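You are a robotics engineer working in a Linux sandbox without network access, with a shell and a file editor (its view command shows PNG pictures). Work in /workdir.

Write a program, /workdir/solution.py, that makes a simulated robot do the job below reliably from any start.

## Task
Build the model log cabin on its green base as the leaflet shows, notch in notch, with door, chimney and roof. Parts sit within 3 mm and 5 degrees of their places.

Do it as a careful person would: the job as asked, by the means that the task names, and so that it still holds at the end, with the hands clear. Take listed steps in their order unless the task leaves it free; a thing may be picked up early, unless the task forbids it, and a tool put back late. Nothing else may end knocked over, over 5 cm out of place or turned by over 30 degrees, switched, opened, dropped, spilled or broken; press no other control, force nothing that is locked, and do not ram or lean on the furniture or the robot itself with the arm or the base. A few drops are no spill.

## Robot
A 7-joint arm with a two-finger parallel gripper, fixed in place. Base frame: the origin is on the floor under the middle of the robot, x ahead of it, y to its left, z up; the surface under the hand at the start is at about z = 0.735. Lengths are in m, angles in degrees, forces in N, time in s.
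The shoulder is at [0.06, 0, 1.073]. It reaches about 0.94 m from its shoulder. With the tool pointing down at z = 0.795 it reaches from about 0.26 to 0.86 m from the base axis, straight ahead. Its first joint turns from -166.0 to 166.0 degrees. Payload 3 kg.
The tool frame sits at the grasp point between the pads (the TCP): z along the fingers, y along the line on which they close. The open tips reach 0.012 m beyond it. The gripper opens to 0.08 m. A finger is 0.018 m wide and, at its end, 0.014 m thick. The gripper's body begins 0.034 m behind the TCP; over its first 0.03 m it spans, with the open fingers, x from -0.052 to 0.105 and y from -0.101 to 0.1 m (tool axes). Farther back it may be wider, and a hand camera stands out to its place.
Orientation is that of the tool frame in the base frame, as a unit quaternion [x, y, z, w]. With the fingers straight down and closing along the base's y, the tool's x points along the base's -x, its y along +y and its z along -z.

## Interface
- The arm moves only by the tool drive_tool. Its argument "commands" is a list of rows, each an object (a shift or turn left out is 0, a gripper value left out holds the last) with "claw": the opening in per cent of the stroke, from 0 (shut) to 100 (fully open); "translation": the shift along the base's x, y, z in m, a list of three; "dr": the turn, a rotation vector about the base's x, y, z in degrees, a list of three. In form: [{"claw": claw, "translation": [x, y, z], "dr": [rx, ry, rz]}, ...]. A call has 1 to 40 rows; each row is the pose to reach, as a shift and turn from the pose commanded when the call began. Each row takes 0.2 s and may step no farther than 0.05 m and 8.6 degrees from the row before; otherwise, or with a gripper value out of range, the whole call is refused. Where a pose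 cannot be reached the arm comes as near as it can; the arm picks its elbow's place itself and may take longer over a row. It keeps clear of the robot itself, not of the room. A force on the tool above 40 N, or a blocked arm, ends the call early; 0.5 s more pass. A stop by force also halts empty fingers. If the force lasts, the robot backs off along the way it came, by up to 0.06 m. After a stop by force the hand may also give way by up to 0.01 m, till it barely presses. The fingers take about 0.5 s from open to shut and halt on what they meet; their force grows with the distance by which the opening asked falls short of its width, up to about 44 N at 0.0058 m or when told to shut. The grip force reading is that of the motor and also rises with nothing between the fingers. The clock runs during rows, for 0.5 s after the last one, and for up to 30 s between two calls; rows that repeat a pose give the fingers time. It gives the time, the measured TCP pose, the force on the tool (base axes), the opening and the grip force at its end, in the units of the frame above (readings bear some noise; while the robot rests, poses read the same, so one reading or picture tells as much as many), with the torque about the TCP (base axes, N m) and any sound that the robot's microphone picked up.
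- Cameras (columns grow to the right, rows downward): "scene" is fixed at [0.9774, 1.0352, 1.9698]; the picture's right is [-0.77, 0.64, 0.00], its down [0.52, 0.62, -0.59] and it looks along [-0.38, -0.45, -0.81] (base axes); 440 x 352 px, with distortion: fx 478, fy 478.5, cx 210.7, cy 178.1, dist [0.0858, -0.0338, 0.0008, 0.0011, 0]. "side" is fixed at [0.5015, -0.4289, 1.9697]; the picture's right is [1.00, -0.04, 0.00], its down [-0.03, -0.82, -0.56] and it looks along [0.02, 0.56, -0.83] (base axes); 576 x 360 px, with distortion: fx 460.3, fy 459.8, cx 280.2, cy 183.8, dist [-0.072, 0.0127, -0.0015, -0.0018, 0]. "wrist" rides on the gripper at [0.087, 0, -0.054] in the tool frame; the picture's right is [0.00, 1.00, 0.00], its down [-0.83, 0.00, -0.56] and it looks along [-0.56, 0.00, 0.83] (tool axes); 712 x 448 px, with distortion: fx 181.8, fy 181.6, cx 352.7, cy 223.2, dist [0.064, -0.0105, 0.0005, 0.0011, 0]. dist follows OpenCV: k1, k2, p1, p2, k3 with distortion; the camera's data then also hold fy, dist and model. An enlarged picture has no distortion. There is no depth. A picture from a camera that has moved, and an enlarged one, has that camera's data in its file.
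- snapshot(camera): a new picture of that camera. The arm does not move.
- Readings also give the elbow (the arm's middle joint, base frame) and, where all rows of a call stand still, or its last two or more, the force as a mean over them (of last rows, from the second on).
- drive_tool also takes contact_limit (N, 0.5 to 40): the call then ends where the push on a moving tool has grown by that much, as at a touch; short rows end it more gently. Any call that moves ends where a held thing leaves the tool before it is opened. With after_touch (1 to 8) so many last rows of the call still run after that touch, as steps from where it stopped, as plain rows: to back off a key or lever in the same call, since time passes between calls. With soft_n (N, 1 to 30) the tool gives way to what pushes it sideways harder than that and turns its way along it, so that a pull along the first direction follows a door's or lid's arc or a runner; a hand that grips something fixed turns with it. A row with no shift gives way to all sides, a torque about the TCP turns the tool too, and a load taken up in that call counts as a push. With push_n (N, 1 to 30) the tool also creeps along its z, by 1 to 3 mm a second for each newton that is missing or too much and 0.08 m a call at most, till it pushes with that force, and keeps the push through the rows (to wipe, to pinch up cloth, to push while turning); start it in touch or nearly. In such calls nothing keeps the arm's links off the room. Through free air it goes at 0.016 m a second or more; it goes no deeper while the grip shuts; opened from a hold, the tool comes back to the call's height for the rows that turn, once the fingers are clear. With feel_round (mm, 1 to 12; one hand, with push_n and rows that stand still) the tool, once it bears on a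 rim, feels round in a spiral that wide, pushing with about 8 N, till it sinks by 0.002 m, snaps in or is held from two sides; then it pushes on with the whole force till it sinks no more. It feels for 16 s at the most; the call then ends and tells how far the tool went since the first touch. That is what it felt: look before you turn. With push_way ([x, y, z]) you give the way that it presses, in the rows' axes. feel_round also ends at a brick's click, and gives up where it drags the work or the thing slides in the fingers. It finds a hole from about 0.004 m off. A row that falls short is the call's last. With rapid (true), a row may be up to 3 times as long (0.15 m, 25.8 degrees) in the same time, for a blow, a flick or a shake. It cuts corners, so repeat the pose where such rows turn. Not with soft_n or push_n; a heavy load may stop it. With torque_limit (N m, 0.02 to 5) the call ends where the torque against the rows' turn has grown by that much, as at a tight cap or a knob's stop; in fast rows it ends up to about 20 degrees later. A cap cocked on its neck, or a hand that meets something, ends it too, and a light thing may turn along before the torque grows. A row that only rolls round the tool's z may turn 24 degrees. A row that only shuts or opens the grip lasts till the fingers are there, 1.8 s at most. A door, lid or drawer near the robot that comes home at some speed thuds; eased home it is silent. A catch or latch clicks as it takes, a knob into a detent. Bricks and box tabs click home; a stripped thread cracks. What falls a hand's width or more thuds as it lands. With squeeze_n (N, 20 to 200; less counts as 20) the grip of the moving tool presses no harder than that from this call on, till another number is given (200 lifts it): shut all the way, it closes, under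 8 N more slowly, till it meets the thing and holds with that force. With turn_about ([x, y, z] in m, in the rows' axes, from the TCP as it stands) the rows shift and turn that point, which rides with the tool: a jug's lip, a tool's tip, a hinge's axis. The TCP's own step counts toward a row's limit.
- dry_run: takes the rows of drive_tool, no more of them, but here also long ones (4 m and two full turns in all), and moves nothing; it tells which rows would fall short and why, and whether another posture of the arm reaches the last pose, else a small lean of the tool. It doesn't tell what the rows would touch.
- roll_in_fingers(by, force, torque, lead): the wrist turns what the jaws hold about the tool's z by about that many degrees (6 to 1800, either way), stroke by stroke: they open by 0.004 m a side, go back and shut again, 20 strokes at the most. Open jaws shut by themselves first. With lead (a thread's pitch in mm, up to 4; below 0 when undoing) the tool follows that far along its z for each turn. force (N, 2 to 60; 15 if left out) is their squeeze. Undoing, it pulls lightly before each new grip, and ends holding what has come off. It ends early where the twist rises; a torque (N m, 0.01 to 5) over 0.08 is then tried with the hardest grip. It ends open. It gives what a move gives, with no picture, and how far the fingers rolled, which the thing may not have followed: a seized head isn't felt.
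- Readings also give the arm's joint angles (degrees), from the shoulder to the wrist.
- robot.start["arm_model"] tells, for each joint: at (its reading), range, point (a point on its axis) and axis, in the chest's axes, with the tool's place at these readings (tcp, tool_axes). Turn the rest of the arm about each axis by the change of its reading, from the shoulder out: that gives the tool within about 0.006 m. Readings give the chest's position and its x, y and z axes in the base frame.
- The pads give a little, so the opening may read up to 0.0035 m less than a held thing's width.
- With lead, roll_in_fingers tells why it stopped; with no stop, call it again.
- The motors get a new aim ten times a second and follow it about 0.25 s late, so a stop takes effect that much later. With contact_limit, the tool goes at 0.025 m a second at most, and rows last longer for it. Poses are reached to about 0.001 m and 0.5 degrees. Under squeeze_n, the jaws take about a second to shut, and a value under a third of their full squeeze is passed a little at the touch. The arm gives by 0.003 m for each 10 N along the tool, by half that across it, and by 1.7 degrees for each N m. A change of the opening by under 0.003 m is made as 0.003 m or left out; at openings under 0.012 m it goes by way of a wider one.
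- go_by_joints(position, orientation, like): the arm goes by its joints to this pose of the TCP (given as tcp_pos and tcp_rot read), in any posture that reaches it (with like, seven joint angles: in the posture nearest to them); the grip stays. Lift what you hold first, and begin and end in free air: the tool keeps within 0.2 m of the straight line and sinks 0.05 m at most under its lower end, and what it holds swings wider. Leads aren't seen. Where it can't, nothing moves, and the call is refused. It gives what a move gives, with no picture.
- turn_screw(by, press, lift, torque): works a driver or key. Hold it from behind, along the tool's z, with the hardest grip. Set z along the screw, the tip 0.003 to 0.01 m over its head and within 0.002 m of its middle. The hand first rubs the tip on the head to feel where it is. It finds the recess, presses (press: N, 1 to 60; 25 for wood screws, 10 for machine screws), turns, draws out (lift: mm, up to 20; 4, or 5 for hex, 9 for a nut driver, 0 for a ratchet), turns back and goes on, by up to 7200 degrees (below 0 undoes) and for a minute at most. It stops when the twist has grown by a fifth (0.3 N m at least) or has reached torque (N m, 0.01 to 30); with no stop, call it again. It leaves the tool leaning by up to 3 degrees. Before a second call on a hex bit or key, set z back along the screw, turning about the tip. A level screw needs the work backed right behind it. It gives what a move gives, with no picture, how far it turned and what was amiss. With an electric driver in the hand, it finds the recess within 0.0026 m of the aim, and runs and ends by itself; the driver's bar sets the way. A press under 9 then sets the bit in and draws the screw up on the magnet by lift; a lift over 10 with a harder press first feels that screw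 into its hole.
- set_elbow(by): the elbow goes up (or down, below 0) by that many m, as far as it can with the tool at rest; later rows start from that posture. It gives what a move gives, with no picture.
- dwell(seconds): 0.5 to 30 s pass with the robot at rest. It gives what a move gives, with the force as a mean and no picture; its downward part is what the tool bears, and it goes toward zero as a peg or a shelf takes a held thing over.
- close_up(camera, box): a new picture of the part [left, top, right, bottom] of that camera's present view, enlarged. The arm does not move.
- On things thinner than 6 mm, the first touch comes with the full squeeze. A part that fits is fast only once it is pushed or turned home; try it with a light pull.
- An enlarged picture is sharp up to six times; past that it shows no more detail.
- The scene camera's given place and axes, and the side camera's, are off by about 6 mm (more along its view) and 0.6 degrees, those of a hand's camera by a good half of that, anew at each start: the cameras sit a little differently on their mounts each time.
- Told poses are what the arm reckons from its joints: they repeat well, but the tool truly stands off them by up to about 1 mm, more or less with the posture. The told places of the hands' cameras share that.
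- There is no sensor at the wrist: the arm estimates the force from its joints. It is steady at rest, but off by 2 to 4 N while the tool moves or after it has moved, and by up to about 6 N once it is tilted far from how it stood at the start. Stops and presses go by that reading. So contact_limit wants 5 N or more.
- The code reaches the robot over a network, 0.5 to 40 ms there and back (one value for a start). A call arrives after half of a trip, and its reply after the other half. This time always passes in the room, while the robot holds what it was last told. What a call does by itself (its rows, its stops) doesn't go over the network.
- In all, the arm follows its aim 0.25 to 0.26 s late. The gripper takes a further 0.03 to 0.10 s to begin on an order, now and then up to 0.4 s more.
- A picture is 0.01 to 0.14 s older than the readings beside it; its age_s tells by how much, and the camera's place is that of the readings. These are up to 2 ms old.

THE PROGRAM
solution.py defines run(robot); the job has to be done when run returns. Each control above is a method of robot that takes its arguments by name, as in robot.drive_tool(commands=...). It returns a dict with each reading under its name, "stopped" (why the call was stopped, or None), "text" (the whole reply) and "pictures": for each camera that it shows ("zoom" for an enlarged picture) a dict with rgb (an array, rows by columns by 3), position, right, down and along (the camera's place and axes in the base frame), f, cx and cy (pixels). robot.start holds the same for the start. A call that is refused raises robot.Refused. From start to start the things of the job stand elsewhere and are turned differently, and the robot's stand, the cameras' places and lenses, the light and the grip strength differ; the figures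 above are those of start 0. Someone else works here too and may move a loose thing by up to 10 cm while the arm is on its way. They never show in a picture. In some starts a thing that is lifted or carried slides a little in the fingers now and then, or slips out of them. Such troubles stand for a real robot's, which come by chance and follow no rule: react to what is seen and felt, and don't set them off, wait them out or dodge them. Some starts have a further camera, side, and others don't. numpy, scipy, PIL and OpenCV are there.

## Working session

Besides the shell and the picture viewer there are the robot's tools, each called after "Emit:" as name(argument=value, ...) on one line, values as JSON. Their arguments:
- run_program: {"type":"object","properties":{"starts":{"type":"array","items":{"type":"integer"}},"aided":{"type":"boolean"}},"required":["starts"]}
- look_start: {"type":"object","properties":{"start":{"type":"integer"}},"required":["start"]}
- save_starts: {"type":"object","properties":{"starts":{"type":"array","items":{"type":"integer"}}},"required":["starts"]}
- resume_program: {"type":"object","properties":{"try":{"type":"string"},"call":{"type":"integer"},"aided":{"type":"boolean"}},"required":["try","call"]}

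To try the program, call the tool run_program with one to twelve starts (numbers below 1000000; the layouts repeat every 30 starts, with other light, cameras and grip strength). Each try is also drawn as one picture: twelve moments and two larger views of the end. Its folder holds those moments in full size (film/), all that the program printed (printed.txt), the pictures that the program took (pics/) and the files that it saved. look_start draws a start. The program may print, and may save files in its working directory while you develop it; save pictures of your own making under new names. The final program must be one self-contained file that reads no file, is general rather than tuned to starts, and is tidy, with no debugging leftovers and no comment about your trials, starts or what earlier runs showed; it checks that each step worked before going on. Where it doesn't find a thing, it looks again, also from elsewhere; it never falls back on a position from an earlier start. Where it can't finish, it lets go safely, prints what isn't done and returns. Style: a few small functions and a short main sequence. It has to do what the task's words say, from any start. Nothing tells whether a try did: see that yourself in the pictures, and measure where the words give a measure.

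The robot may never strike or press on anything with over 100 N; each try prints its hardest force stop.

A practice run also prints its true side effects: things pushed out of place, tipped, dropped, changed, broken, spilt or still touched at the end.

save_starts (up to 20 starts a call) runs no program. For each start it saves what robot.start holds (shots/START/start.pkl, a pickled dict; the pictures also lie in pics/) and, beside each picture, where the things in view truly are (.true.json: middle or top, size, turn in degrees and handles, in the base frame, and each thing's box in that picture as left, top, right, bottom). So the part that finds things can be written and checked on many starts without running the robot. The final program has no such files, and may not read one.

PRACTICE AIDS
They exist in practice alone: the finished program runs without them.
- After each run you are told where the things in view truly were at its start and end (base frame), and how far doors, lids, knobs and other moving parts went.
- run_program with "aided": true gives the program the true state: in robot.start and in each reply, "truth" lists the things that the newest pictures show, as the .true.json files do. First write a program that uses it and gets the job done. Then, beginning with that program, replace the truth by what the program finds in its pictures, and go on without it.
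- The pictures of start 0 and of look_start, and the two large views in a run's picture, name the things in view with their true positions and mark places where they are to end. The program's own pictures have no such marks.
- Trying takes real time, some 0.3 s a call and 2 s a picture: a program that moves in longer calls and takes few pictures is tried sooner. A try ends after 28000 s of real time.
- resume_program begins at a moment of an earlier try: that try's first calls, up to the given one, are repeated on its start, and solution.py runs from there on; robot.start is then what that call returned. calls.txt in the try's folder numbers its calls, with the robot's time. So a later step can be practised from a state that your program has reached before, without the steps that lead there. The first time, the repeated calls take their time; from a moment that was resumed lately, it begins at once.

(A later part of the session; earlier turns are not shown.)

```bash
cd /workdir && cat src/g_job.py
```

```text
# ---------------------------------------------------------------- Finding the things

def yaw_of(T):
    return np.degrees(np.arctan2(T[1, 0], T[0, 0]))


def patch(middle, half, top=27):
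    """The corners of the space over a patch of the table, given by its frame and its sizes in mm."""
    return apply(middle, block((-half[0], half[0]), (-half[1], half[1]), (0, top)))


def base_candidates(view, ground, half):
    found = search(view, ground, half, [(BASE, [pose(z=yaw) for yaw in range(0, 360, 3)], 3)])
    return [T for _, _, T in found]


def find_base(arm):
    """Finds the base in the scene camera, or else in a sweep of the hand, and checks it from above."""
    level = pose((0, 0, SURFACE - TABLE * MM))
    arm.move(pose((0, 0, max(0, level[2, 3] + HIGH - arm.T[2, 3]))) @ arm.T)
    height, width = arm.robot.start["pictures"]["scene"]["rgb"].shape[:2]
    scene = View(arm.robot.close_up(camera="scene", box=[0, 0, width - 1, height - 1])["pictures"]["zoom"])
    places = [T @ shift(y=-90) @ CROSSWISE for T in base_candidates(scene, level @ shift(x=400), (0.5, 0.8))]
    for place in places + [level @ pose(z=heading) @ shift(x=450) for heading in (45, 0, -45, 90, -90)]:
        with contextlib.suppress(Trouble):
            overlook(arm, Site(level), place[:3, 3], HIGH, yaw_of(place))
            view = arm.look(patch(place @ shift(x=90, z=TABLE), (250, 300)))
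            guesses = base_candidates(view, place @ shift(x=90), (0.22, 0.25))
            score, base = match(BASE, guesses or [place], view, (), [6], (0.05, 0.05, 0.02, 1e-4, 1e-4, 0.5))
            if score > 0.3:
                return base
    raise Trouble("the base is not in sight")


def survey_views(arm, site, y=-90, turned=90):
    """Views of the whole table in patches, each with its frame and its half sizes."""
    views = []
    for x, wide in ((-340, 280), (350, 280), (0, 170)):
        overlook(arm, site, (site.table @ shift(x, y, -TABLE))[:3, 3], HIGH, yaw_of(site.table) + turned)
        for row, half in ((-110, (wide, 145)), (120, (280, 150))):
            middle = site.table @ shift(x, row)
            views.append((arm.look(patch(middle, np.add(half, 25), 90 if x or row < 0 else 290)), middle, half))
    return views


def find_fixtures(site, views):
    """Finds the mat and the leaflet."""
    def best(shape, guesses, doubt, least, name):
        fits = [fit(shape, T, views, doubt * MM, [(BASE, site.base)], LEVEL) for T in guesses]
        score, T = max([(0, None), *[(likeness(shape, T, views), T) for T in fits]], key=lambda found: found[0])
        if score < least:
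            raise Trouble(f"the {name} is not in sight")
        return T

    around = [(0, 0)] if site.fixtures else itertools.product(range(-90, 91, 45), range(-100, 101, 25))
    mat = best(MAT, [site.table @ shift(12 + x, y - 49) for x, y in around], 14, 0.1, "mat")
    poses = [pose(z=yaw) for yaw in np.arange(-24, 25, 1.5)]
    found = search(views[-1], mat @ shift(-12, 219), (0.25, 0.12), [(LEAFLET, poses, 8)])
    site.fixtures = [(MAT, mat), (EASEL, best(LEAFLET, [T for _, _, T in found], 6, 0.3, "leaflet"))]


def white_balance(site, views):
    """The gains for red, green and blue that give the mat its usual grey."""
    points = apply(site.mat, np.random.default_rng(0).uniform((-0.43, -0.14, 0.009), (0.43, 0.14, 0.009), (600, 3)))
    colours = np.vstack([sample(view.raw, view.project(points)[0][None])[0, view.holds(points)] for view in views])
    gains = (1.03, 1, 0.84) / np.median(colours, axis=0)
    return gains / gains.min()


def base_view(arm, site, yaw):
    travel(arm, site, site.base @ shift(13, -30, 170) @ pose(y=180, z=yaw) @ shift(x=-30))
    return arm.look(apply(site.base, BASE.corners))


def gauge(arm, site, views):
    """Calibrates the hand camera, and these views of it, on the base."""
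    views = [*views, *[base_view(arm, site, yaw) for yaw in (0, 180, 90)]]
    arm.mount, site.base = calibrate(site.base, views)
    if min(likeness(BASE, site.base, [view]) for view in views[-5:]) < 0.35:
        raise Trouble("the base has not stayed in its place")


def level(arm, site):
    """Corrects the camera's place along the upright tool, and with it all heights, by how it sees the fingertips."""
    tips = fingertips(arm.gap)
    guesses = [arm.T @ shift(z=z) for z in range(-15, 16, 3)]
    view = arm.look(np.vstack([apply(T, tips.corners) for T in guesses]))
    view.screens.clear()
    score, seen = match(tips, guesses, view, (), [2], PLUMB)
    if score < 0.12:
        raise Trouble("the fingertips are not in sight")
    rise = pose((0, 0, (arm.T - seen)[2, 3]))
    arm.mount = inv(rise @ arm.eye) @ arm.eye @ arm.mount
    site.shift_all(rise)


def set_up(arm):
    """Finds the base, calibrates the hand camera on it and finds everything else."""
    arm.mount = np.eye(4)
    site = Site(find_base(arm))
    patches = survey_views(arm, site)
    views = [view for view, _, _ in patches]
    find_fixtures(site, views)
    arm.tint = white_balance(site, views)
    for view in views:
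        view.develop(arm.tint)
    gauge(arm, site, views)
    find_fixtures(site, views)
    for found in patches[:-1]:
        site.study(*found)
    confirm(arm, site)
    if site.missing():
        survey(arm, site, 1)
    level(arm, site)
    return site


def survey(arm, site, attempt):
    """Searches the whole table anew, at each attempt from elsewhere, and the cabin too if parts are still missing."""
    patches = survey_views(arm, site, *[(-90, 90), (-40, 0), (-40, 180)][attempt % 3])
    site.forget(lambda part: not site.on_base(part))
    for found in patches[:-1]:
        site.study(*found)
    confirm(arm, site)
    for x in (0, -280, 280):
        if site.missing():
            look_around(arm, site, (site.base @ shift(x))[:3, 3], 170, 90 * (attempt % 4))


def look_around(arm, site, point, half=150, turned=0):
    """Looks closely at the table round a point, and replaces what was known of the parts there."""
    heading = np.degrees(np.arctan2(*(point - arm.shoulder)[1::-1]))
    middle = pose((*point[:2], site.floor), z=yaw_of(site.base))
    overlook(arm, site, (middle @ shift(z=-TABLE))[:3, 3], 0.11 + half * MM, heading + turned)
    view = arm.look(patch(middle, (half + 70, half + 70), 70))
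    site.forget(lambda part: np.all(abs(apply(inv(middle) @ part[1], part[0].middle)[:2]) < (half - 10) * MM)
                and likeness(*part, [view], site.fixed) < 0.5)
    site.study(view, middle, (half, half))
    if half > 60:
        site.weed()
        site.rummage(view, middle, (half, half))


def confirm(arm, site):
    """Takes a closer look at the parts that were seen only poorly."""
    visited = []
    for _ in range(8):
        places = [part[1][:3, 3] for score, part in site.sightings if score < 0.52 and site.holds(part)]
        places = [place for place in places if all(norm(place - other) > 0.04 for other in visited)]
        if not places:
            break
        visited.append(places[0])
        site.forget(lambda part: norm(part[1][:3, 3] - places[0]) < 0.02)
        with contextlib.suppress(Trouble):
            look_around(arm, site, places[0], 60)
    site.weed()


# ---------------------------------------------------------------- Building

def sight(arm, site, part):
    """Measures a loose part from where the hand is. Gives the part."""
    shape, T = part
    view = arm.look(apply(T, shape.corners))
    score, seen = measure(shape, alike(shape, T), view, site.things(part))
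    site.forget(lambda other: other is part)
    if score < 0.4 or not site.plausible(shape, seen):
        raise Trouble(f"the {NAMES[shape]} is not where it was")
    return site.note(score + 0.3, shape, seen)


def measure_load(arm, view):
    """Measures how the part lies in the fingers, between which it may have turned."""
    shape, held = arm.load
    score, T = measure(shape, [arm.T @ held], view, ())
    if score < 0.45:
        turned = measure(shape, [arm.T @ pose(y=angle) @ held for angle in sorted(range(-45, 46, 3), key=abs)], view, ())
        score, T = turned if turned[0] > score + 0.08 else (score, T)
    if score < 0.35:
        raise Trouble(f"the {NAMES[shape]} does not show in the fingers")
    arm.load = shape, inv(arm.T) @ T


def measure_cabin(site, view, parts):
    """Measures where the cabin stands, in a view that these parts hide some of. Where it should show well
    and does not, it is sought round about. Parts that have left their seats count as not built."""
    shape = cabin(site.built)
    score, base = match(shape, [site.base], view, parts, [2], STEADY)
    if score < 0.33 and len(view.visible(shape, base, parts)) > 400:
        found = search(view, site.base, (0.12, 0.12), [(shape, [pose(z=yaw) for yaw in range(-30, 31, 2)], 4)])
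        score, base = match(shape, [site.base, *[T for _, _, T in found]], view, parts, (2, 6), STEADY)
        if score < 0.25:
            raise Trouble("the cabin does not show where it stood")
    site.base = base
    seated = site.seated
    gone = [step for step, part in zip(site.built, seated)
            if site.vanished(part, view, [(BASE, base), *seated, *site.loose, *parts])]
    if gone:
        site.built = tuple(step for step in site.built if step not in gone)
        raise Trouble(f"the {NAMES[STEPS[gone[0]][0]]} has left its seat", base[:3, 3])


def check_neighbours(arm, site, part):
    """Makes sure that the parts round one that is to be taken still lie where they were."""
    others = site.neighbours(part, 0.07)
    if others:
        view = arm.look(np.vstack([apply(T, shape.corners) for shape, T in others]))
        for shape, T in [other for other in others if site.vanished(other, view, site.things())]:
            raise Trouble(f"a {NAMES[shape]} has moved", T[:3, 3])


def lift(arm, site):
    """Lifts the part in the hand, after drawing it low toward the mat's middle line, where it cannot roll or topple off."""
    def way(across, inward):
        over = pose(site.mat[:3, :2] @ (across, -np.sign(y) * inward)) @ arm.T
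        return [shift(z=skim) @ arm.T, shift(z=skim) @ over, shift(z=LIFT) @ over]

    def rows(poses):
        return [T for leg in itertools.pairwise(poses) for T in straight(*leg, 0.012)]

    def free(poses):
        return all(has_room(arm, site, T, 4 * MM) for T in rows(poses)) and all(
            handy(joints := arm.solve(T), T) and arm_clear(arm, joints, site.things(), site.floor) for T in poses[1:])

    shape, T = arm.load[0], arm.T @ arm.load[1]
    x, y = site.spot((shape, T)) if shape is not PANEL and not site.on_base((shape, T)) else (0, 0)
    skim = max(16 if shape is DOOR else 9, 16 - (apply(T, shape.corners)[:, 2].min() - site.floor) / MM)
    shifts = [(across, inward) for across in np.arange(-4, 5) * 0.04 for inward in np.arange(abs(y) - 0.03, 0.005, -0.015)
              if abs(across) < 3 * inward and abs(x + across) <= max(abs(x), 0.36)]
    ways = (way(*by) for by in sorted(shifts, key=lambda by: abs(by[0]) / 4 - by[1]))
    if stopped := arm.drive(rows([arm.T, *next(filter(free, ways), [shift(z=LIFT) @ arm.T])])):
        raise Trouble(stopped)


def turn_first(arm, site, tool):
    """Turns a log on the spot if that leaves it crosswise, in which way it cannot roll to the table's edge."""
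    turned = pose((arm.T - tool)[:3, 3]) @ tool
    if arm.load[0] in LOGS and abs((inv(site.mat) @ turned @ arm.load[1])[1, 0]) > 0.7:
        joints = arm.solve(turned)
        if handy(joints, turned) and crossing(arm, site, arm.joints, joints, 10 * MM):
            travel(arm, site, turned)


def take(arm, site, plan, seat):
    """Picks up a part, after a look at it from just above. Leaves it where it turns out to be seated or not grippable."""
    shape = plan.part[0]
    for _ in range(4):
        arm.open(plan.gap)
        travel(arm, site, plan.tool @ shift(z=-HOVER))
        part = sight(arm, site, plan.part)
        tool = part[1] @ inv(plan.part[1]) @ plan.tool
        if seat is not None and site.fills(part, seat):
            return
        if near(tool, plan.tool, 8, 5) and opening(arm, site, tool, [plan.gap], site.things(part), [part], MM):
            break
        if not (plan := choose_part(arm, site, [part], seat)):
            site.setbacks += 1
            return
    else:
        raise Trouble(f"the {NAMES[shape]} does not stay put")
    if not site.setbacks:
        check_neighbours(arm, site, part)
    arm.move(tool @ shift(z=-35))
    arm.move(tool, contact_limit=10)
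    site.forget(lambda other: other is part)
    site.origin = tool
    arm.grip(shape, inv(plan.grip), plan.width)
    lift(arm, site)
    measure_load(arm, arm.look(apply(arm.T @ arm.load[1], shape.corners)))


def line_up(arm, site, seat):
    """Brings the part in the hand just over the best pose for it, by sight of the part and the cabin.
    Gives that pose in the cabin's frame, and the gap with which to let go."""
    shape, gap = arm.load[0], None
    for _ in range(5):
        if not gap:
            goal = inv(site.base) @ choose_goal(arm, site, seat)
            turn_first(arm, site, site.base @ goal @ inv(arm.load[1]))
        travel(arm, site, shift(z=25) @ site.base @ goal @ inv(arm.load[1]))
        view = arm.look(np.vstack([apply(arm.T @ arm.load[1], shape.corners), apply(site.base, BASE.corners)]))
        if site.on_base((shape, site.base @ goal)):
            measure_cabin(site, view, [(shape, arm.T @ arm.load[1])])
        measure_load(arm, view)
        above, gap = shift(z=25) @ site.base @ goal @ inv(arm.load[1]), release_gap(arm, site, site.base @ goal)
        if gap and near(arm.T, above, 3, 5 if shape in LOGS else 2):
            arm.move(above)
            return goal, gap
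    raise Trouble(f"the {NAMES[shape]} does not hold still in the fingers")


def lower(arm, tool):
    """Lowers the part in the hand by feel. Where it catches on the edge of a notch, it is tried a little to either side."""
    def height():
        return (arm.T - tool)[2, 3] / MM

    along = (tool @ arm.load[1])[:3, 0] * MM
    if not all(arm.reach(shift(z=6) @ tool, contact_limit=7) for _ in range(2)):
        arm.reach(shift(z=0.5) @ tool, stride=0.002, contact_limit=6)
    if 1.5 < height() < 5:
        for _ in range(2):
            arm.reach(shift(z=6) @ tool)
        arm.reach(tool, stride=0.002)
        for step in (0.7, -1.4, 2.1, -2.8, 3.5, -4.2):
            if height() < 1.2:
                break
            up, over = shift(z=3) @ arm.T, pose(along * step) @ arm.T
            arm.drive([up, up, shift(z=3) @ over, shift(z=3) @ over, over])
    if height() > 3:
        raise Trouble(f"the {NAMES[arm.load[0]]} does not go down")


def set_down(arm, site, seat):
    """Lowers the part in the hand into the seat, or else on to the mat, lets it go and looks where it lies."""
    shape, (goal, gap) = arm.load[0], line_up(arm, site, seat)
    lower(arm, site.base @ goal @ inv(arm.load[1]))
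    arm.open(gap)
    arm.move(arm.T @ shift(z=-HOVER))
    view = arm.look(np.vstack([apply(site.base @ goal, shape.corners), apply(site.base, BASE.corners)]))
    if site.on_base((shape, site.base @ goal)):
        measure_cabin(site, view, [(shape, site.base @ goal)])
    score, T = measure(shape, alike(shape, site.base @ goal), view, site.fixed)
    if score < 0.4:
        raise Trouble(f"the {NAMES[shape]} is not where it was let go")
    site.note(score + 0.3, shape, T)


def put_back(arm, site):
    """Lowers the part in the hand by feel to where it was taken from, and lets it go."""
    travel(arm, site, shift(z=LIFT) @ site.origin)
    arm.reach(site.origin, stride=0.004, contact_limit=6)
    arm.open(arm.wide)


def check_seat(arm, site):
    """Looks closely whether a missing part lies in the seat that is to be filled next."""
    shape, seat = STEPS[site.to_do[0]]
    if shape in site.missing():
        T = site.base @ seat
        overlook(arm, site, apply(T, shape.middle), 0.075, yaw_of(T))
        score, T = measure(shape, [T], arm.look(apply(T, shape.corners)), site.fixed)
        if score > 0.4 and site.plausible(shape, T):
            site.note(score + 0.3, shape, T)


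def recover(arm, site, place):
    """Backs off after a failed step, and at every other one puts the part back. With an empty hand it looks
    at the place or under the hand, and at the cabin."""
    arm.reach(arm.T)
    if arm.load:
        arm.reach(shift(z=LIFT if arm.T[2, 3] < site.floor + 0.25 else 0) @ arm.T)
        if site.setbacks % 2 == 0:
            put_back(arm, site)
    if not arm.load:
        point = arm.T[:3, 3] if place is None else place
        if arm.T[2, 3] < site.floor + 0.2:
            arm.open(arm.wide)
            arm.reach(arm.T @ shift(z=-HOVER))
        for half in (150, 80)[:1 + (place is not None)]:
            look_around(arm, site, point, half)
        confirm(arm, site)
        check_seat(arm, site)
        if site.missing():
            survey(arm, site, site.setbacks)
        overlook(arm, site, (site.base @ shift(y=-60))[:3, 3], 0.26, yaw_of(site.base) + 90)
        measure_cabin(site, arm.look(patch(site.base, (200, 160), 130)), site.loose)


def in_the_way(site, shape, seat):
    """The loose parts that lie on the base or that the cabin hems in once this seat is filled, and gables that have
    toppled off the mat. The ridge pole needs room to be drawn on to the mat as well."""
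    def hinders(part):
        y = site.spot(part)[1]
        drawn_in = part[0], pose(site.mat[:3, 1] * max(0, -0.11 - y) * (part[0] is RIDGE)) @ part[1]
        return site.on_base(part) and part[0] is not shape or hemmed_in(drawn_in, walls) or part[0] is GABLE and y > MAT.high[1]

    walls = [*site.seated, (shape, site.base @ seat)]
    return list(filter(hinders, site.loose))


def choose_move(arm, site, shape, seat, attempt):
    """The plan to take a part that is in the way, else one for the seat, else one that may hem that in."""
    wanted = site.parts(shape)
    first = in_the_way(site, shape, seat) if attempt < 3 else []
    last = [part for part in site.neighbours(wanted[0], 0.11) if part[0] is not shape] if site.setbacks else []
    for parts in [*[[part] for part in first], wanted, *[[part] for part in last]]:
        if plan := choose_part(arm, site, parts, seat if parts[0][0] is shape else None):
            return plan
    raise Trouble(f"no {NAMES[shape]} can be gripped", wanted[attempt % len(wanted)][1][:3, 3])


def advance(arm, site, shape, seat, attempt):
    """Makes one move toward filling a seat: clears a part out of the way, or brings one nearer to the seat."""
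    if not arm.load:
        if not site.parts(shape) or attempt % 5 == 4:
            survey(arm, site, attempt)
        if not site.parts(shape):
            raise Trouble(f"no {NAMES[shape]} is in sight")
        plan = choose_move(arm, site, shape, seat, attempt)
        take(arm, site, plan, seat if plan.part[0] is shape else None)
    if arm.load:
        set_down(arm, site, seat if arm.load[0] is shape else None)


def work(arm, site, shape, seat, attempt):
    """Makes a move toward filling a seat, and recovers from it if it goes wrong."""
    try:
        advance(arm, site, shape, seat, attempt)
    except Trouble as trouble:
        print(f"Trying again: {trouble}")
        site.setbacks += 1
        with contextlib.suppress(Trouble):
            recover(arm, site, trouble.place)


def build(arm, site):
    """Works at the leaflet's first open step till its part is seen in its seat, and so on to the last."""
    attempts = collections.Counter()
    while site.to_do:
        step = site.to_do[0]
        shape, seat = STEPS[step]
        if any(site.fills(part, seat) for part in site.parts(shape)):
            site.built, site.setbacks = (*site.built, step), 0
            site.forget(lambda part: site.fills(part, seat))
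        elif attempts[step] < 14:
            work(arm, site, shape, seat, attempts[step])
            attempts[step] += 1
            site.setbacks = max(site.setbacks, attempts[step] - 4)
        else:
            raise Trouble(f"the {NAMES[shape]} could not be seated, so the steps from there on are left")


def withdraw(arm, site):
    """Puts back what the hand still holds and lifts the hand clear."""
    with contextlib.suppress(Trouble):
        if arm.load:
            put_back(arm, site)
    with contextlib.suppress(Trouble):
        arm.reach(arm.T @ shift(z=-HOVER))


def persist(action, *arguments):
    """Tries an action up to three times."""
    for _ in range(2):
        try:
            return action(*arguments)
        except Trouble as trouble:
            print(f"Trying again: {trouble}")
    return action(*arguments)


def run(robot):
    arm, site = Arm(robot), None
    try:
        site = persist(set_up, arm)
        build(arm, site)
    except Trouble as trouble:
        print(f"Not done: {trouble}")
    finally:
        withdraw(arm, site)
```

```bash
cd /workdir && cat src/c_view.py src/d_kin.py
```

```text
# ---------------------------------------------------------------- Seeing

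def edge_tensor(lab):
    """For each pixel the squared colour gradient, as a vector of twice its angle."""
    gx, gy = (cv2.Scharr(lab[..., :3], cv2.CV_32F, dx, 1 - dx) / 32 for dx in (1, 0))
    return np.dstack([(gx * gx - gy * gy).sum(2), 2 * (gx * gy).sum(2)])


def paint_fits(lab):
    """How well colours suit each paint, however deep the shade. Where the picture is burnt out, any paint may be."""
    light, a, b, glare = np.moveaxis(lab, -1, 0)
    gain = 66 / (np.clip(light, 20, 50) + 16)
    return np.clip([suits(gain * a, gain * b) for suits in PAINTS.values()], 0.8 * glare.clip(0, 1), 1)


def sample(image, pixels):
    pixels = pixels.astype(np.float32)
    return cv2.remap(image, pixels[..., 0], pixels[..., 1], cv2.INTER_CUBIC, borderMode=cv2.BORDER_REPLICATE)


def camera_pose(picture):
    T = np.eye(4)
    T[:3] = np.column_stack([picture[key] for key in ("right", "down", "along", "position")])
    return T


class View:
    """An enlarged (so undistorted) picture, with its camera's pose and the things that hide others in it."""

    def __init__(self, picture, mount=np.eye(4), screens=(), tint=1):
        self.f, self.centre = picture["f"], np.array([picture["cx"], picture["cy"]])
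        self.T, self.screens = camera_pose(picture) @ mount, list(screens)
        self.raw = cv2.GaussianBlur(np.float32(picture["rgb"]) / 255, (0, 0), 0.9)
        self.develop(tint)

    def develop(self, tint):
        """Works out the Lab colours, with the glare as a fourth value, and the edges."""
        lab = cv2.cvtColor(np.float32(self.raw * tint).clip(0, 1), cv2.COLOR_RGB2Lab)
        self.lab = np.dstack([lab, np.clip((self.raw.max(2) - 0.93) / 0.04, 0, 1)])
        self.tensor = edge_tensor(self.lab)

    def project(self, points):
        """Pixels and depths of points."""
        local = (points - self.T[:3, 3]) @ self.T[:3, :3]
        depth = np.maximum(local[..., 2:], 1e-3)
        return self.centre + self.f * local[..., :2] / depth, depth[..., 0]

    def holds(self, points):
        pixels = self.project(points)[0]
        return np.all((pixels > 3) & (pixels < np.array(self.lab.shape[1::-1]) - 4), axis=-1)

    def grain(self, T):
        """The size of a pixel at a pose."""
        return self.project(T[:3, 3])[1] / self.f

    def visible(self, shape, T, others=()):
        """Indices of the shape's edge samples that this view would show if it stood at T."""
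        index = shape.outline(apply(inv(T), self.T[:3, 3]))
        index = index[self.holds(apply(T, shape.point[index]))]
        for screen, at in [*self.screens, *others]:
            back = inv(at)
            index = index[~screen.hides(apply(back @ T, shape.point[index]), apply(back, self.T[:3, 3]))]
        return index

    def unexplained(self, things):
        """An image that is 0 along the edges which these things show, and 1 elsewhere."""
        image = np.ones(self.lab.shape[:2], np.float32)
        for shape, T in things:
            index = self.visible(shape, T, things)
            dashes = shape.point[index, None] + 1.3 * MM * shape.tangent[index, None] * np.array([[-1], [1]])
            cv2.polylines(image, np.int32(self.project(apply(T, dashes))[0]), False, 0, int(3 * MM / self.grain(T)) + 1)
        return image

    def edges_near(self, points, tangents, reach):
        """Searches across model edges. Gives each one's direction of search in space, and the
        offsets (m) and strengths (0 to 1) of the picture's edges that run alike."""
        pixels, depth = self.project(points)
        along = unit(self.project(points + MM * tangents)[0] - pixels)
        normal = np.column_stack([-along[:, 1], along[:, 0]])
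        count = int(min(reach * self.f / np.median(depth), 80)) + 4
        steps = np.arange(-count, count + 1)
        found = sample(self.tensor, pixels[:, None] + steps[:, None] * normal[:, None])
        nx, ny = normal.T[..., None]
        energy = found[..., 0] * (nx * nx - ny * ny) + found[..., 1] * 2 * nx * ny
        profile = np.sqrt(np.maximum(3 * energy - 2 * norm(found, axis=2), 0))
        before, peak, after = profile[:, :-2], profile[:, 1:-1], profile[:, 2:]
        strength = np.where((peak > before) & (peak >= after), peak ** 2 / (peak ** 2 + 1.5 ** 2), 0)
        offset = steps[1:-1] + np.clip((after - before) / np.maximum(2 * (2 * peak - before - after), 1e-6), -1, 1)
        best = np.argsort(-strength, axis=1)[:, :6]
        slant = -np.sum(normal * (pixels - self.centre), axis=1) / self.f
        across = np.column_stack([normal, slant]) @ self.T[:3, :3].T
        size = norm(across, axis=1, keepdims=True)
        offset = np.take_along_axis(offset, best, 1) * depth[:, None] / self.f / size
        return across / size, offset, np.take_along_axis(strength, best, 1)

    def support(self, shape, T, index):
        """How well the picture bears out each of these edge samples, from 0 to 1."""
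        blur = max(0.35 * MM, self.grain(T))
        _, offset, strength = self.edges_near(apply(T, shape.point[index]), shape.tangent[index] @ T[:3, :3].T, 3 * blur)
        return np.max(strength * np.exp(-0.5 * (offset / blur) ** 2), axis=1)


def levers(T, points, directions):
    """How far points go along their directions for a small step of the frame T."""
    directions = directions @ T[:3, :3]
    return np.hstack([directions, np.cross(apply(inv(T), points), directions)])


def best_step(rows, blur, slack, so_far):
    """The step that lays edge samples on the picture edges near them. rows: (levers, offsets, strengths)
    for each view. slack: how freely each of the step's values may go beyond the steps so far."""
    jacobian, offset, strength = (np.vstack(column) for column in zip(*rows))
    hold, step = np.diag((2 * blur / np.array(slack)) ** 2), np.zeros(len(slack))
    for _ in range(8):
        miss = offset - (jacobian @ step)[:, None]
        weight = strength * np.exp(-0.5 * (miss / blur) ** 2)
        weight /= weight.sum(1, keepdims=True) + 0.15
        step += np.linalg.solve((jacobian.T * weight.sum(1)) @ jacobian + hold,
                                jacobian.T @ (weight * miss).sum(1) - hold @ (so_far + step))
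    return step


def blurs(doubt, grain):
    """Ever finer tolerances, from the doubt about a pose down to a pixel."""
    return np.geomspace(doubt, grain, 2 + max(0, round(np.log2(doubt / grain))))


# How freely a fit may shift along and turn about the base's axes.
FREE = (0.02, 0.02, 0.02, 0.5, 0.5, 0.5)
LYING = (0.02, 0.02, 0.0005, 0.1, 0.1, 0.5)
STEADY = (0.02, 0.02, 0.002, 1e-4, 1e-4, 0.1)
LEVEL = (0.05, 0.05, 1e-6, 1e-6, 1e-6, 0.5)
PLUMB = (1e-6, 1e-6, 0.02, 1e-6, 1e-6, 1e-6)


def fit(shape, T, views, doubt=4 * MM, others=(), slack=FREE):
    """Moves a shape from about T till its edges lie on those in the pictures."""
    total, pivot = np.zeros(6), pose(apply(T, shape.middle))
    shown = [(view, index) for view in views if len(index := view.visible(shape, T, others))]
    for blur in blurs(doubt, max(0.25 * MM, np.mean([view.grain(T) for view in views]))) if shown else ():
        rows = []
        for view, index in shown:
            points = apply(T, shape.point[index])
            across, *edges = view.edges_near(points, shape.tangent[index] @ T[:3, :3].T, 2.5 * blur)
            rows.append((levers(pivot, points, across), *edges))
        step = best_step(rows, blur, slack, total)
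        T, total = pivot @ nudge(step) @ inv(pivot) @ T, total + step
    return T


def fit_roll(log, T, view, rolls):
    """Turns a log about its axis, by one of the rolls, till the creases in its notches lie on edges in the picture."""
    def merit(roll):
        index = view.visible(log, T @ pose(x=roll))
        index = index[abs(log.tangent[index, 0]) < 0.5]
        if len(index) < 10:
            return 0
        found, crease = view.support(log, T @ pose(x=roll), index), abs(log.tangent[index, 1]) > 0.999
        return found[crease].sum() / (crease.sum() + 10) + found.mean() - min(abs(roll), 20) / 400
    return T @ pose(x=max(rolls, key=merit))


def balance(tangents):
    """Weights that let the few edges across a thing count about as much as the many along it."""
    weights = np.sum((tangents @ tangents.T) ** 8, axis=1) ** -0.7
    return weights / weights.sum()


def likeness(shape, T, views, others=()):
    """How well the pictures bear out the edges and paints of a shape at T, from 0 to 1."""
    total, count = 0.0, 20
    for view in views:
        index = view.visible(shape, T, others)
        if len(index) > 10:
            edges = balance(shape.tangent[index]) @ view.support(shape, T, index)
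            inset = np.clip(view.grain(T) / MM, 0.4, 1) * (shape.inner - shape.point)[index]
            colours = paint_fits(sample(view.lab, view.project(apply(T, shape.point[index] + inset))[0][None])[0])
            total += len(index) * edges * colours[shape.paint[index], np.arange(len(index))].mean()
            count += len(index)
    return total / count


def search(view, ground, half, wanted, known=()):
    """Slides the outlines of shapes over the picture, rectified to a patch of ground with these half sizes.
    wanted: (shape, its poses at the patch's origin, how many to find). The edges of known things don't count.
    Gives (score, shape, pose) for each find."""
    cell, unexplained = 2.5 * MM, view.unexplained(known)
    rim = int(max(norm(apply(T, shape.corners)[:, :2], axis=1).max() for shape, poses, _ in wanted for T in poses) / cell) + 2
    nx, ny = (int(h / cell) for h in half)
    xs, ys = (np.arange(-2 * (n + rim), 2 * (n + rim)) * cell / 2 - cell / 4 for n in (nx, ny))

    @functools.cache
    def level(height):
        points = apply(ground, np.dstack([*np.meshgrid(xs, ys), np.full((len(ys), len(xs)), height * MM)]))
        lab, counts = (sample(image, view.project(points)[0]) for image in (view.lab, unexplained))
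        tensor = edge_tensor(lab) * (counts[..., None] > 0.5)
        tensor = cv2.GaussianBlur(tensor / (norm(tensor, axis=2, keepdims=True) + 3 ** 2), (0, 0), 1.5)
        inside = view.holds(points)
        return [cv2.resize(m * inside, None, fx=0.5, fy=0.5, interpolation=cv2.INTER_AREA)
                for m in (tensor[..., 0], tensor[..., 1], *paint_fits(lab))]

    def window(point, channel):
        i, j = np.round(point[:2] / cell).astype(int) + rim
        return level(6 * round(point[2] / (6 * MM)))[channel][j:j + 2 * ny, i:i + 2 * nx]

    found = []
    for shape, poses, count in wanted:
        best, which = np.zeros((2, 2 * ny, 2 * nx), np.float32)
        for k, T in enumerate(poses):
            index, weights = plan_outline(shape, tuple(T[2, :3].round(3)))
            tangents = shape.tangent[index] @ T[:3, :3].T
            angles = 2 * np.arctan2(tangents[:, 1], tangents[:, 0])
            edges, colours = np.zeros((2, *best.shape), np.float32)
            for point, angle, weight in zip(apply(T, shape.point[index]), angles, weights):
                cv2.scaleAdd(window(point, 0), -weight * np.cos(angle), edges, edges)
                cv2.scaleAdd(window(point, 1), -weight * np.sin(angle), edges, edges)
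            for point, paint in zip(apply(T, shape.inner[index[::3]]), shape.paint[index[::3]]):
                colours += window(point, 2 + paint)
            score = edges * (colours / len(index[::3])) ** 2
            which[score > best] = k
            np.maximum(best, score, out=best)
        peaks = np.argwhere((best == cv2.dilate(best, np.ones((15, 15)))) & (best > 0.05))
        for j, i in sorted(peaks, key=lambda peak: -best[tuple(peak)])[:count]:
            found.append((best[j, i], shape, ground @ pose(((i - nx) * cell, (j - ny) * cell, 0)) @ poses[int(which[j, i])]))
    return found


@functools.cache
def plan_outline(shape, up):
    """Some sixty edge samples that show when a shape is seen from far above, and their weights."""
    index = shape.outline(10 * np.array(up) + 0.01)
    index = index[(abs(shape.tangent[index] @ up) < 0.7) & (shape.point[index] @ up < 0.135)]
    index = np.random.default_rng(0).permutation(index)[:90]
    flat = shape.tangent[index] - np.outer(shape.tangent[index] @ up, up)
    return index, balance(unit(flat))


def calibrate(base, views):
    """Finds how the hand camera truly sits on its mount, from views of the base with the hand turned
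    different ways. Gives the correction and the base's pose. Both keep the error in the base's height."""
    total, mount = np.zeros(12), np.eye(4)
    for blur in [6 * MM, *blurs(6 * MM, 0.4 * MM)]:
        rows = []
        for view in views:
            index = view.visible(BASE, base)
            points = apply(base, BASE.point[index])
            across, *edges = view.edges_near(points, BASE.tangent[index] @ base[:3, :3].T, 2.5 * blur)
            rows.append((np.hstack([levers(base, points, across), -levers(view.T, points, across)]), *edges))
        step = best_step(rows, blur, (0.05, 0.05, 1e-6, 1e-4, 1e-4, 0.5, 0.005, 0.005, 0.005, 0.02, 0.02, 0.02), total)
        base, mount, total = base @ nudge(step[:6]), mount @ nudge(step[6:]), total + step
        for view in views:
            view.T = view.T @ nudge(step[6:])
    return mount, base


# ---------------------------------------------------------------- Moving

class Trouble(Exception):
    """A step did not work as planned. The place, if there is one, is worth a look."""

    def __init__(self, text, place=None):
        super().__init__(text)
        self.place = place


class Kinematics:
    """The arm's joints as the robot describes them at the start."""

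    def __init__(self, start):
        model = start["arm_model"]
        self.zero, self.limits = np.radians(model["at"]), np.radians(model["range"]) + [0.06, -0.06]
        self.limits[3] = 0.6, self.limits[3, 1] + 0.04
        self.points = np.array(model["point"]) + start["chest position"]
        self.axes = unit(np.array(model["axis"]))
        self.tool = pose(np.array(model["tcp"]) + start["chest position"])
        self.tool[:3, :3] = Rotation.from_matrix(np.transpose(model["tool_axes"])).as_matrix()
        self.shoulder = self.points[0]
        self.span = norm(np.diff(self.points[[1, 3, 4]], axis=0), axis=1).sum() + 0.088

    def forward(self, joints):
        """The tool's pose, and a point on and the direction of each joint's axis."""
        T, points, axes = np.eye(4), [], []
        for point, axis, angle in zip(self.points, self.axes, joints - self.zero):
            points.append(apply(T, point))
            axes.append(T[:3, :3] @ axis)
            T[:3, :3] = T[:3, :3] @ cv2.Rodrigues(axis * angle)[0]
            T[:3, 3] += points[-1] - apply(T, point)
        return T @ self.tool, np.array(points), np.array(axes)

    def bearings(self, T):
        """About where the first and the last joint stand for tool poses."""
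        heading = np.arctan2(T[..., 1, 3] - self.shoulder[1], T[..., 0, 3] - self.shoulder[0])
        lowest = self.limits[6].mean() - np.pi
        return heading, (heading - np.arctan2(-T[..., 0, 1], T[..., 1, 1]) - lowest) % (2 * np.pi) + lowest

    def solve(self, goal, joints=None):
        """Joint angles with the elbow up (or near those given) that put the tool at a pose, or None."""
        if joints is None:
            heading, twist = self.bearings(goal)
            joints = np.array([heading, 0.4, 0, 1.9, 0, 0.8, twist])
        for count in range(30):
            T, points, axes = self.forward(joints)
            miss = np.r_[goal[:3, 3] - T[:3, 3], 0.3 * cv2.Rodrigues(goal[:3, :3] @ T[:3, :3].T)[0][:, 0]]
            if norm(miss) < 0.3 * MM and count > 3:
                return joints
            J = np.hstack([np.cross(axes, T[:3, 3] - points), 0.3 * axes]).T
            back = J.T @ inv(J @ J.T + 1e-5 * np.eye(6))
            ease = -joints * [0, 0, 0.5, 0, 0.1, 0, 0] * (count < 12)
            step = back @ (miss - J @ ease) + ease
            joints = np.clip(joints + step / max(1, abs(step).max() / 0.4), *self.limits.T)
        return None


class Arm(Kinematics):
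    """The robot's controls, with the last readings."""

    def __init__(self, robot):
        super().__init__(robot.start)
        self.robot, self.mount, self.tint = robot, np.eye(4), 1
        self.read(robot.start)
        self.load, self.width, self.empty, self.wide = None, 0, 0, self.gap
        self.lens = robot.start["pictures"]["wrist"]
        self.eye = inv(self.T) @ camera_pose(self.lens)

    def read(self, reply):
        self.T = pose(reply["tcp_pos"])
        self.T[:3, :3] = Rotation.from_quat(reply["tcp_rot"]).as_matrix()
        self.joints, self.gap = np.radians(reply["joint angles"]), reply["finger_gap"] / MM
        return reply["stopped"]

    def call(self, control, **arguments):
        """Runs a control. Gives the reason if it was stopped."""
        try:
            stopped = self.read(control(**arguments))
        except self.robot.Refused as refusal:
            raise Trouble(f"the robot refused a move: {refusal}") from None
        if self.load and (self.gap < self.empty or "left the tool" in (stopped or "")):
            shape, self.load = self.load[0], None
            raise Trouble(f"the {NAMES[shape]} slipped out of the fingers")
        return stopped

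    def drive(self, poses, **options):
        """Goes through poses, one in each row, and rests at the last. Gives the reason if it was stopped."""
        rows = [{"translation": (T - self.T)[:3, 3].tolist(), "dr": turn(self.T, T).tolist()} for T in [*poses, poses[-1]]]
        return self.call(self.robot.drive_tool, commands=rows, **options)

    def reach(self, goal, stride=0.03, **options):
        """Goes straight toward a pose. Gives the reason if it was stopped."""
        return self.drive(straight(self.T, goal, stride), **options)

    def move(self, goal, **options):
        """Goes straight to a pose."""
        for _ in range(2):
            if stopped := self.reach(goal, **options):
                raise Trouble(stopped)
            if near(self.T, goal, 3, 2):
                return
        raise Trouble("the arm fell short")

    def glide(self, joints):
        """Goes slowly along the way that the joints would take, so that a part that drops does not roll far.
        Gives whether it arrived. It does not set out where the elbow has to change its place."""
        def way(count):
            return [self.forward(q)[0] for q in np.linspace(self.joints, joints, count + 1)]

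        rows = sum(max(norm((b - a)[:3, 3]) / 0.011, norm(turn(a, b)) / 4) for a, b in itertools.pairwise(way(20)))
        if rows > 60 or abs(self.joints - joints)[2] > 0.5:
            return False
        if stopped := self.drive(way(min(int(rows) + 1, 39))[1:]):
            raise Trouble(stopped)
        return near(self.T, self.forward(joints)[0], 5, 3)

    def swing(self, joints):
        """Goes by the joints."""
        goal = self.forward(joints)[0]
        stopped = self.call(self.robot.go_by_joints, position=goal[:3, 3].tolist(), like=np.degrees(joints).tolist(),
                            orientation=Rotation.from_matrix(goal[:3, :3]).as_quat().tolist())
        if stopped:
            raise Trouble(stopped)

    def claw(self, gap):
        """Drives the fingers to a gap in mm."""
        if abs(gap - self.gap) > 1:
            self.call(self.robot.drive_tool, commands=[{"claw": min(gap / 0.8, 100)}])

    def open(self, gap):
        """Opens the fingers to a gap in mm, and so lets go of what they hold."""
        self.load, self.wide = None, gap
        self.claw(gap)

    def grip(self, shape, held, width):
        """Shuts the fingers on a part of that width; on a log only just, so that they don't shoot it off if it slips."""
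        self.claw(width - 2.5 if shape in LOGS else 0)
        self.empty = width - (1.8 if shape in LOGS else 4)
        if not self.empty < self.gap < width + 3:
            raise Trouble(f"the fingers missed the {NAMES[shape]}")
        self.load, self.width = (shape, held), width

    def look(self, points):
        """An enlarged view of the points, from the hand."""
        lens = self.lens
        local = apply(inv(self.T @ self.eye @ self.mount), points)
        flat = np.clip(local[:, :2] / np.maximum(local[:, 2:], 0.01), -1.8, 1.8)
        pixels = flat * lens["f"] * (1 + lens["dist"][0] * np.sum(flat ** 2, axis=1, keepdims=True))
        pixels, size = pixels + (lens["cx"], lens["cy"]), np.array(lens["rgb"].shape[1::-1])
        box = np.r_[np.clip(pixels.min(0) - 12, 0, size - 40), np.clip(pixels.max(0) + 12, 39, size - 1)]
        picture = self.robot.close_up(camera="wrist", box=box.astype(int).tolist())["pictures"]["zoom"]
        return View(picture, self.mount, [(fingers(round(self.gap)), self.T), (PALM, self.T @ shift(z=-2))], self.tint)
```

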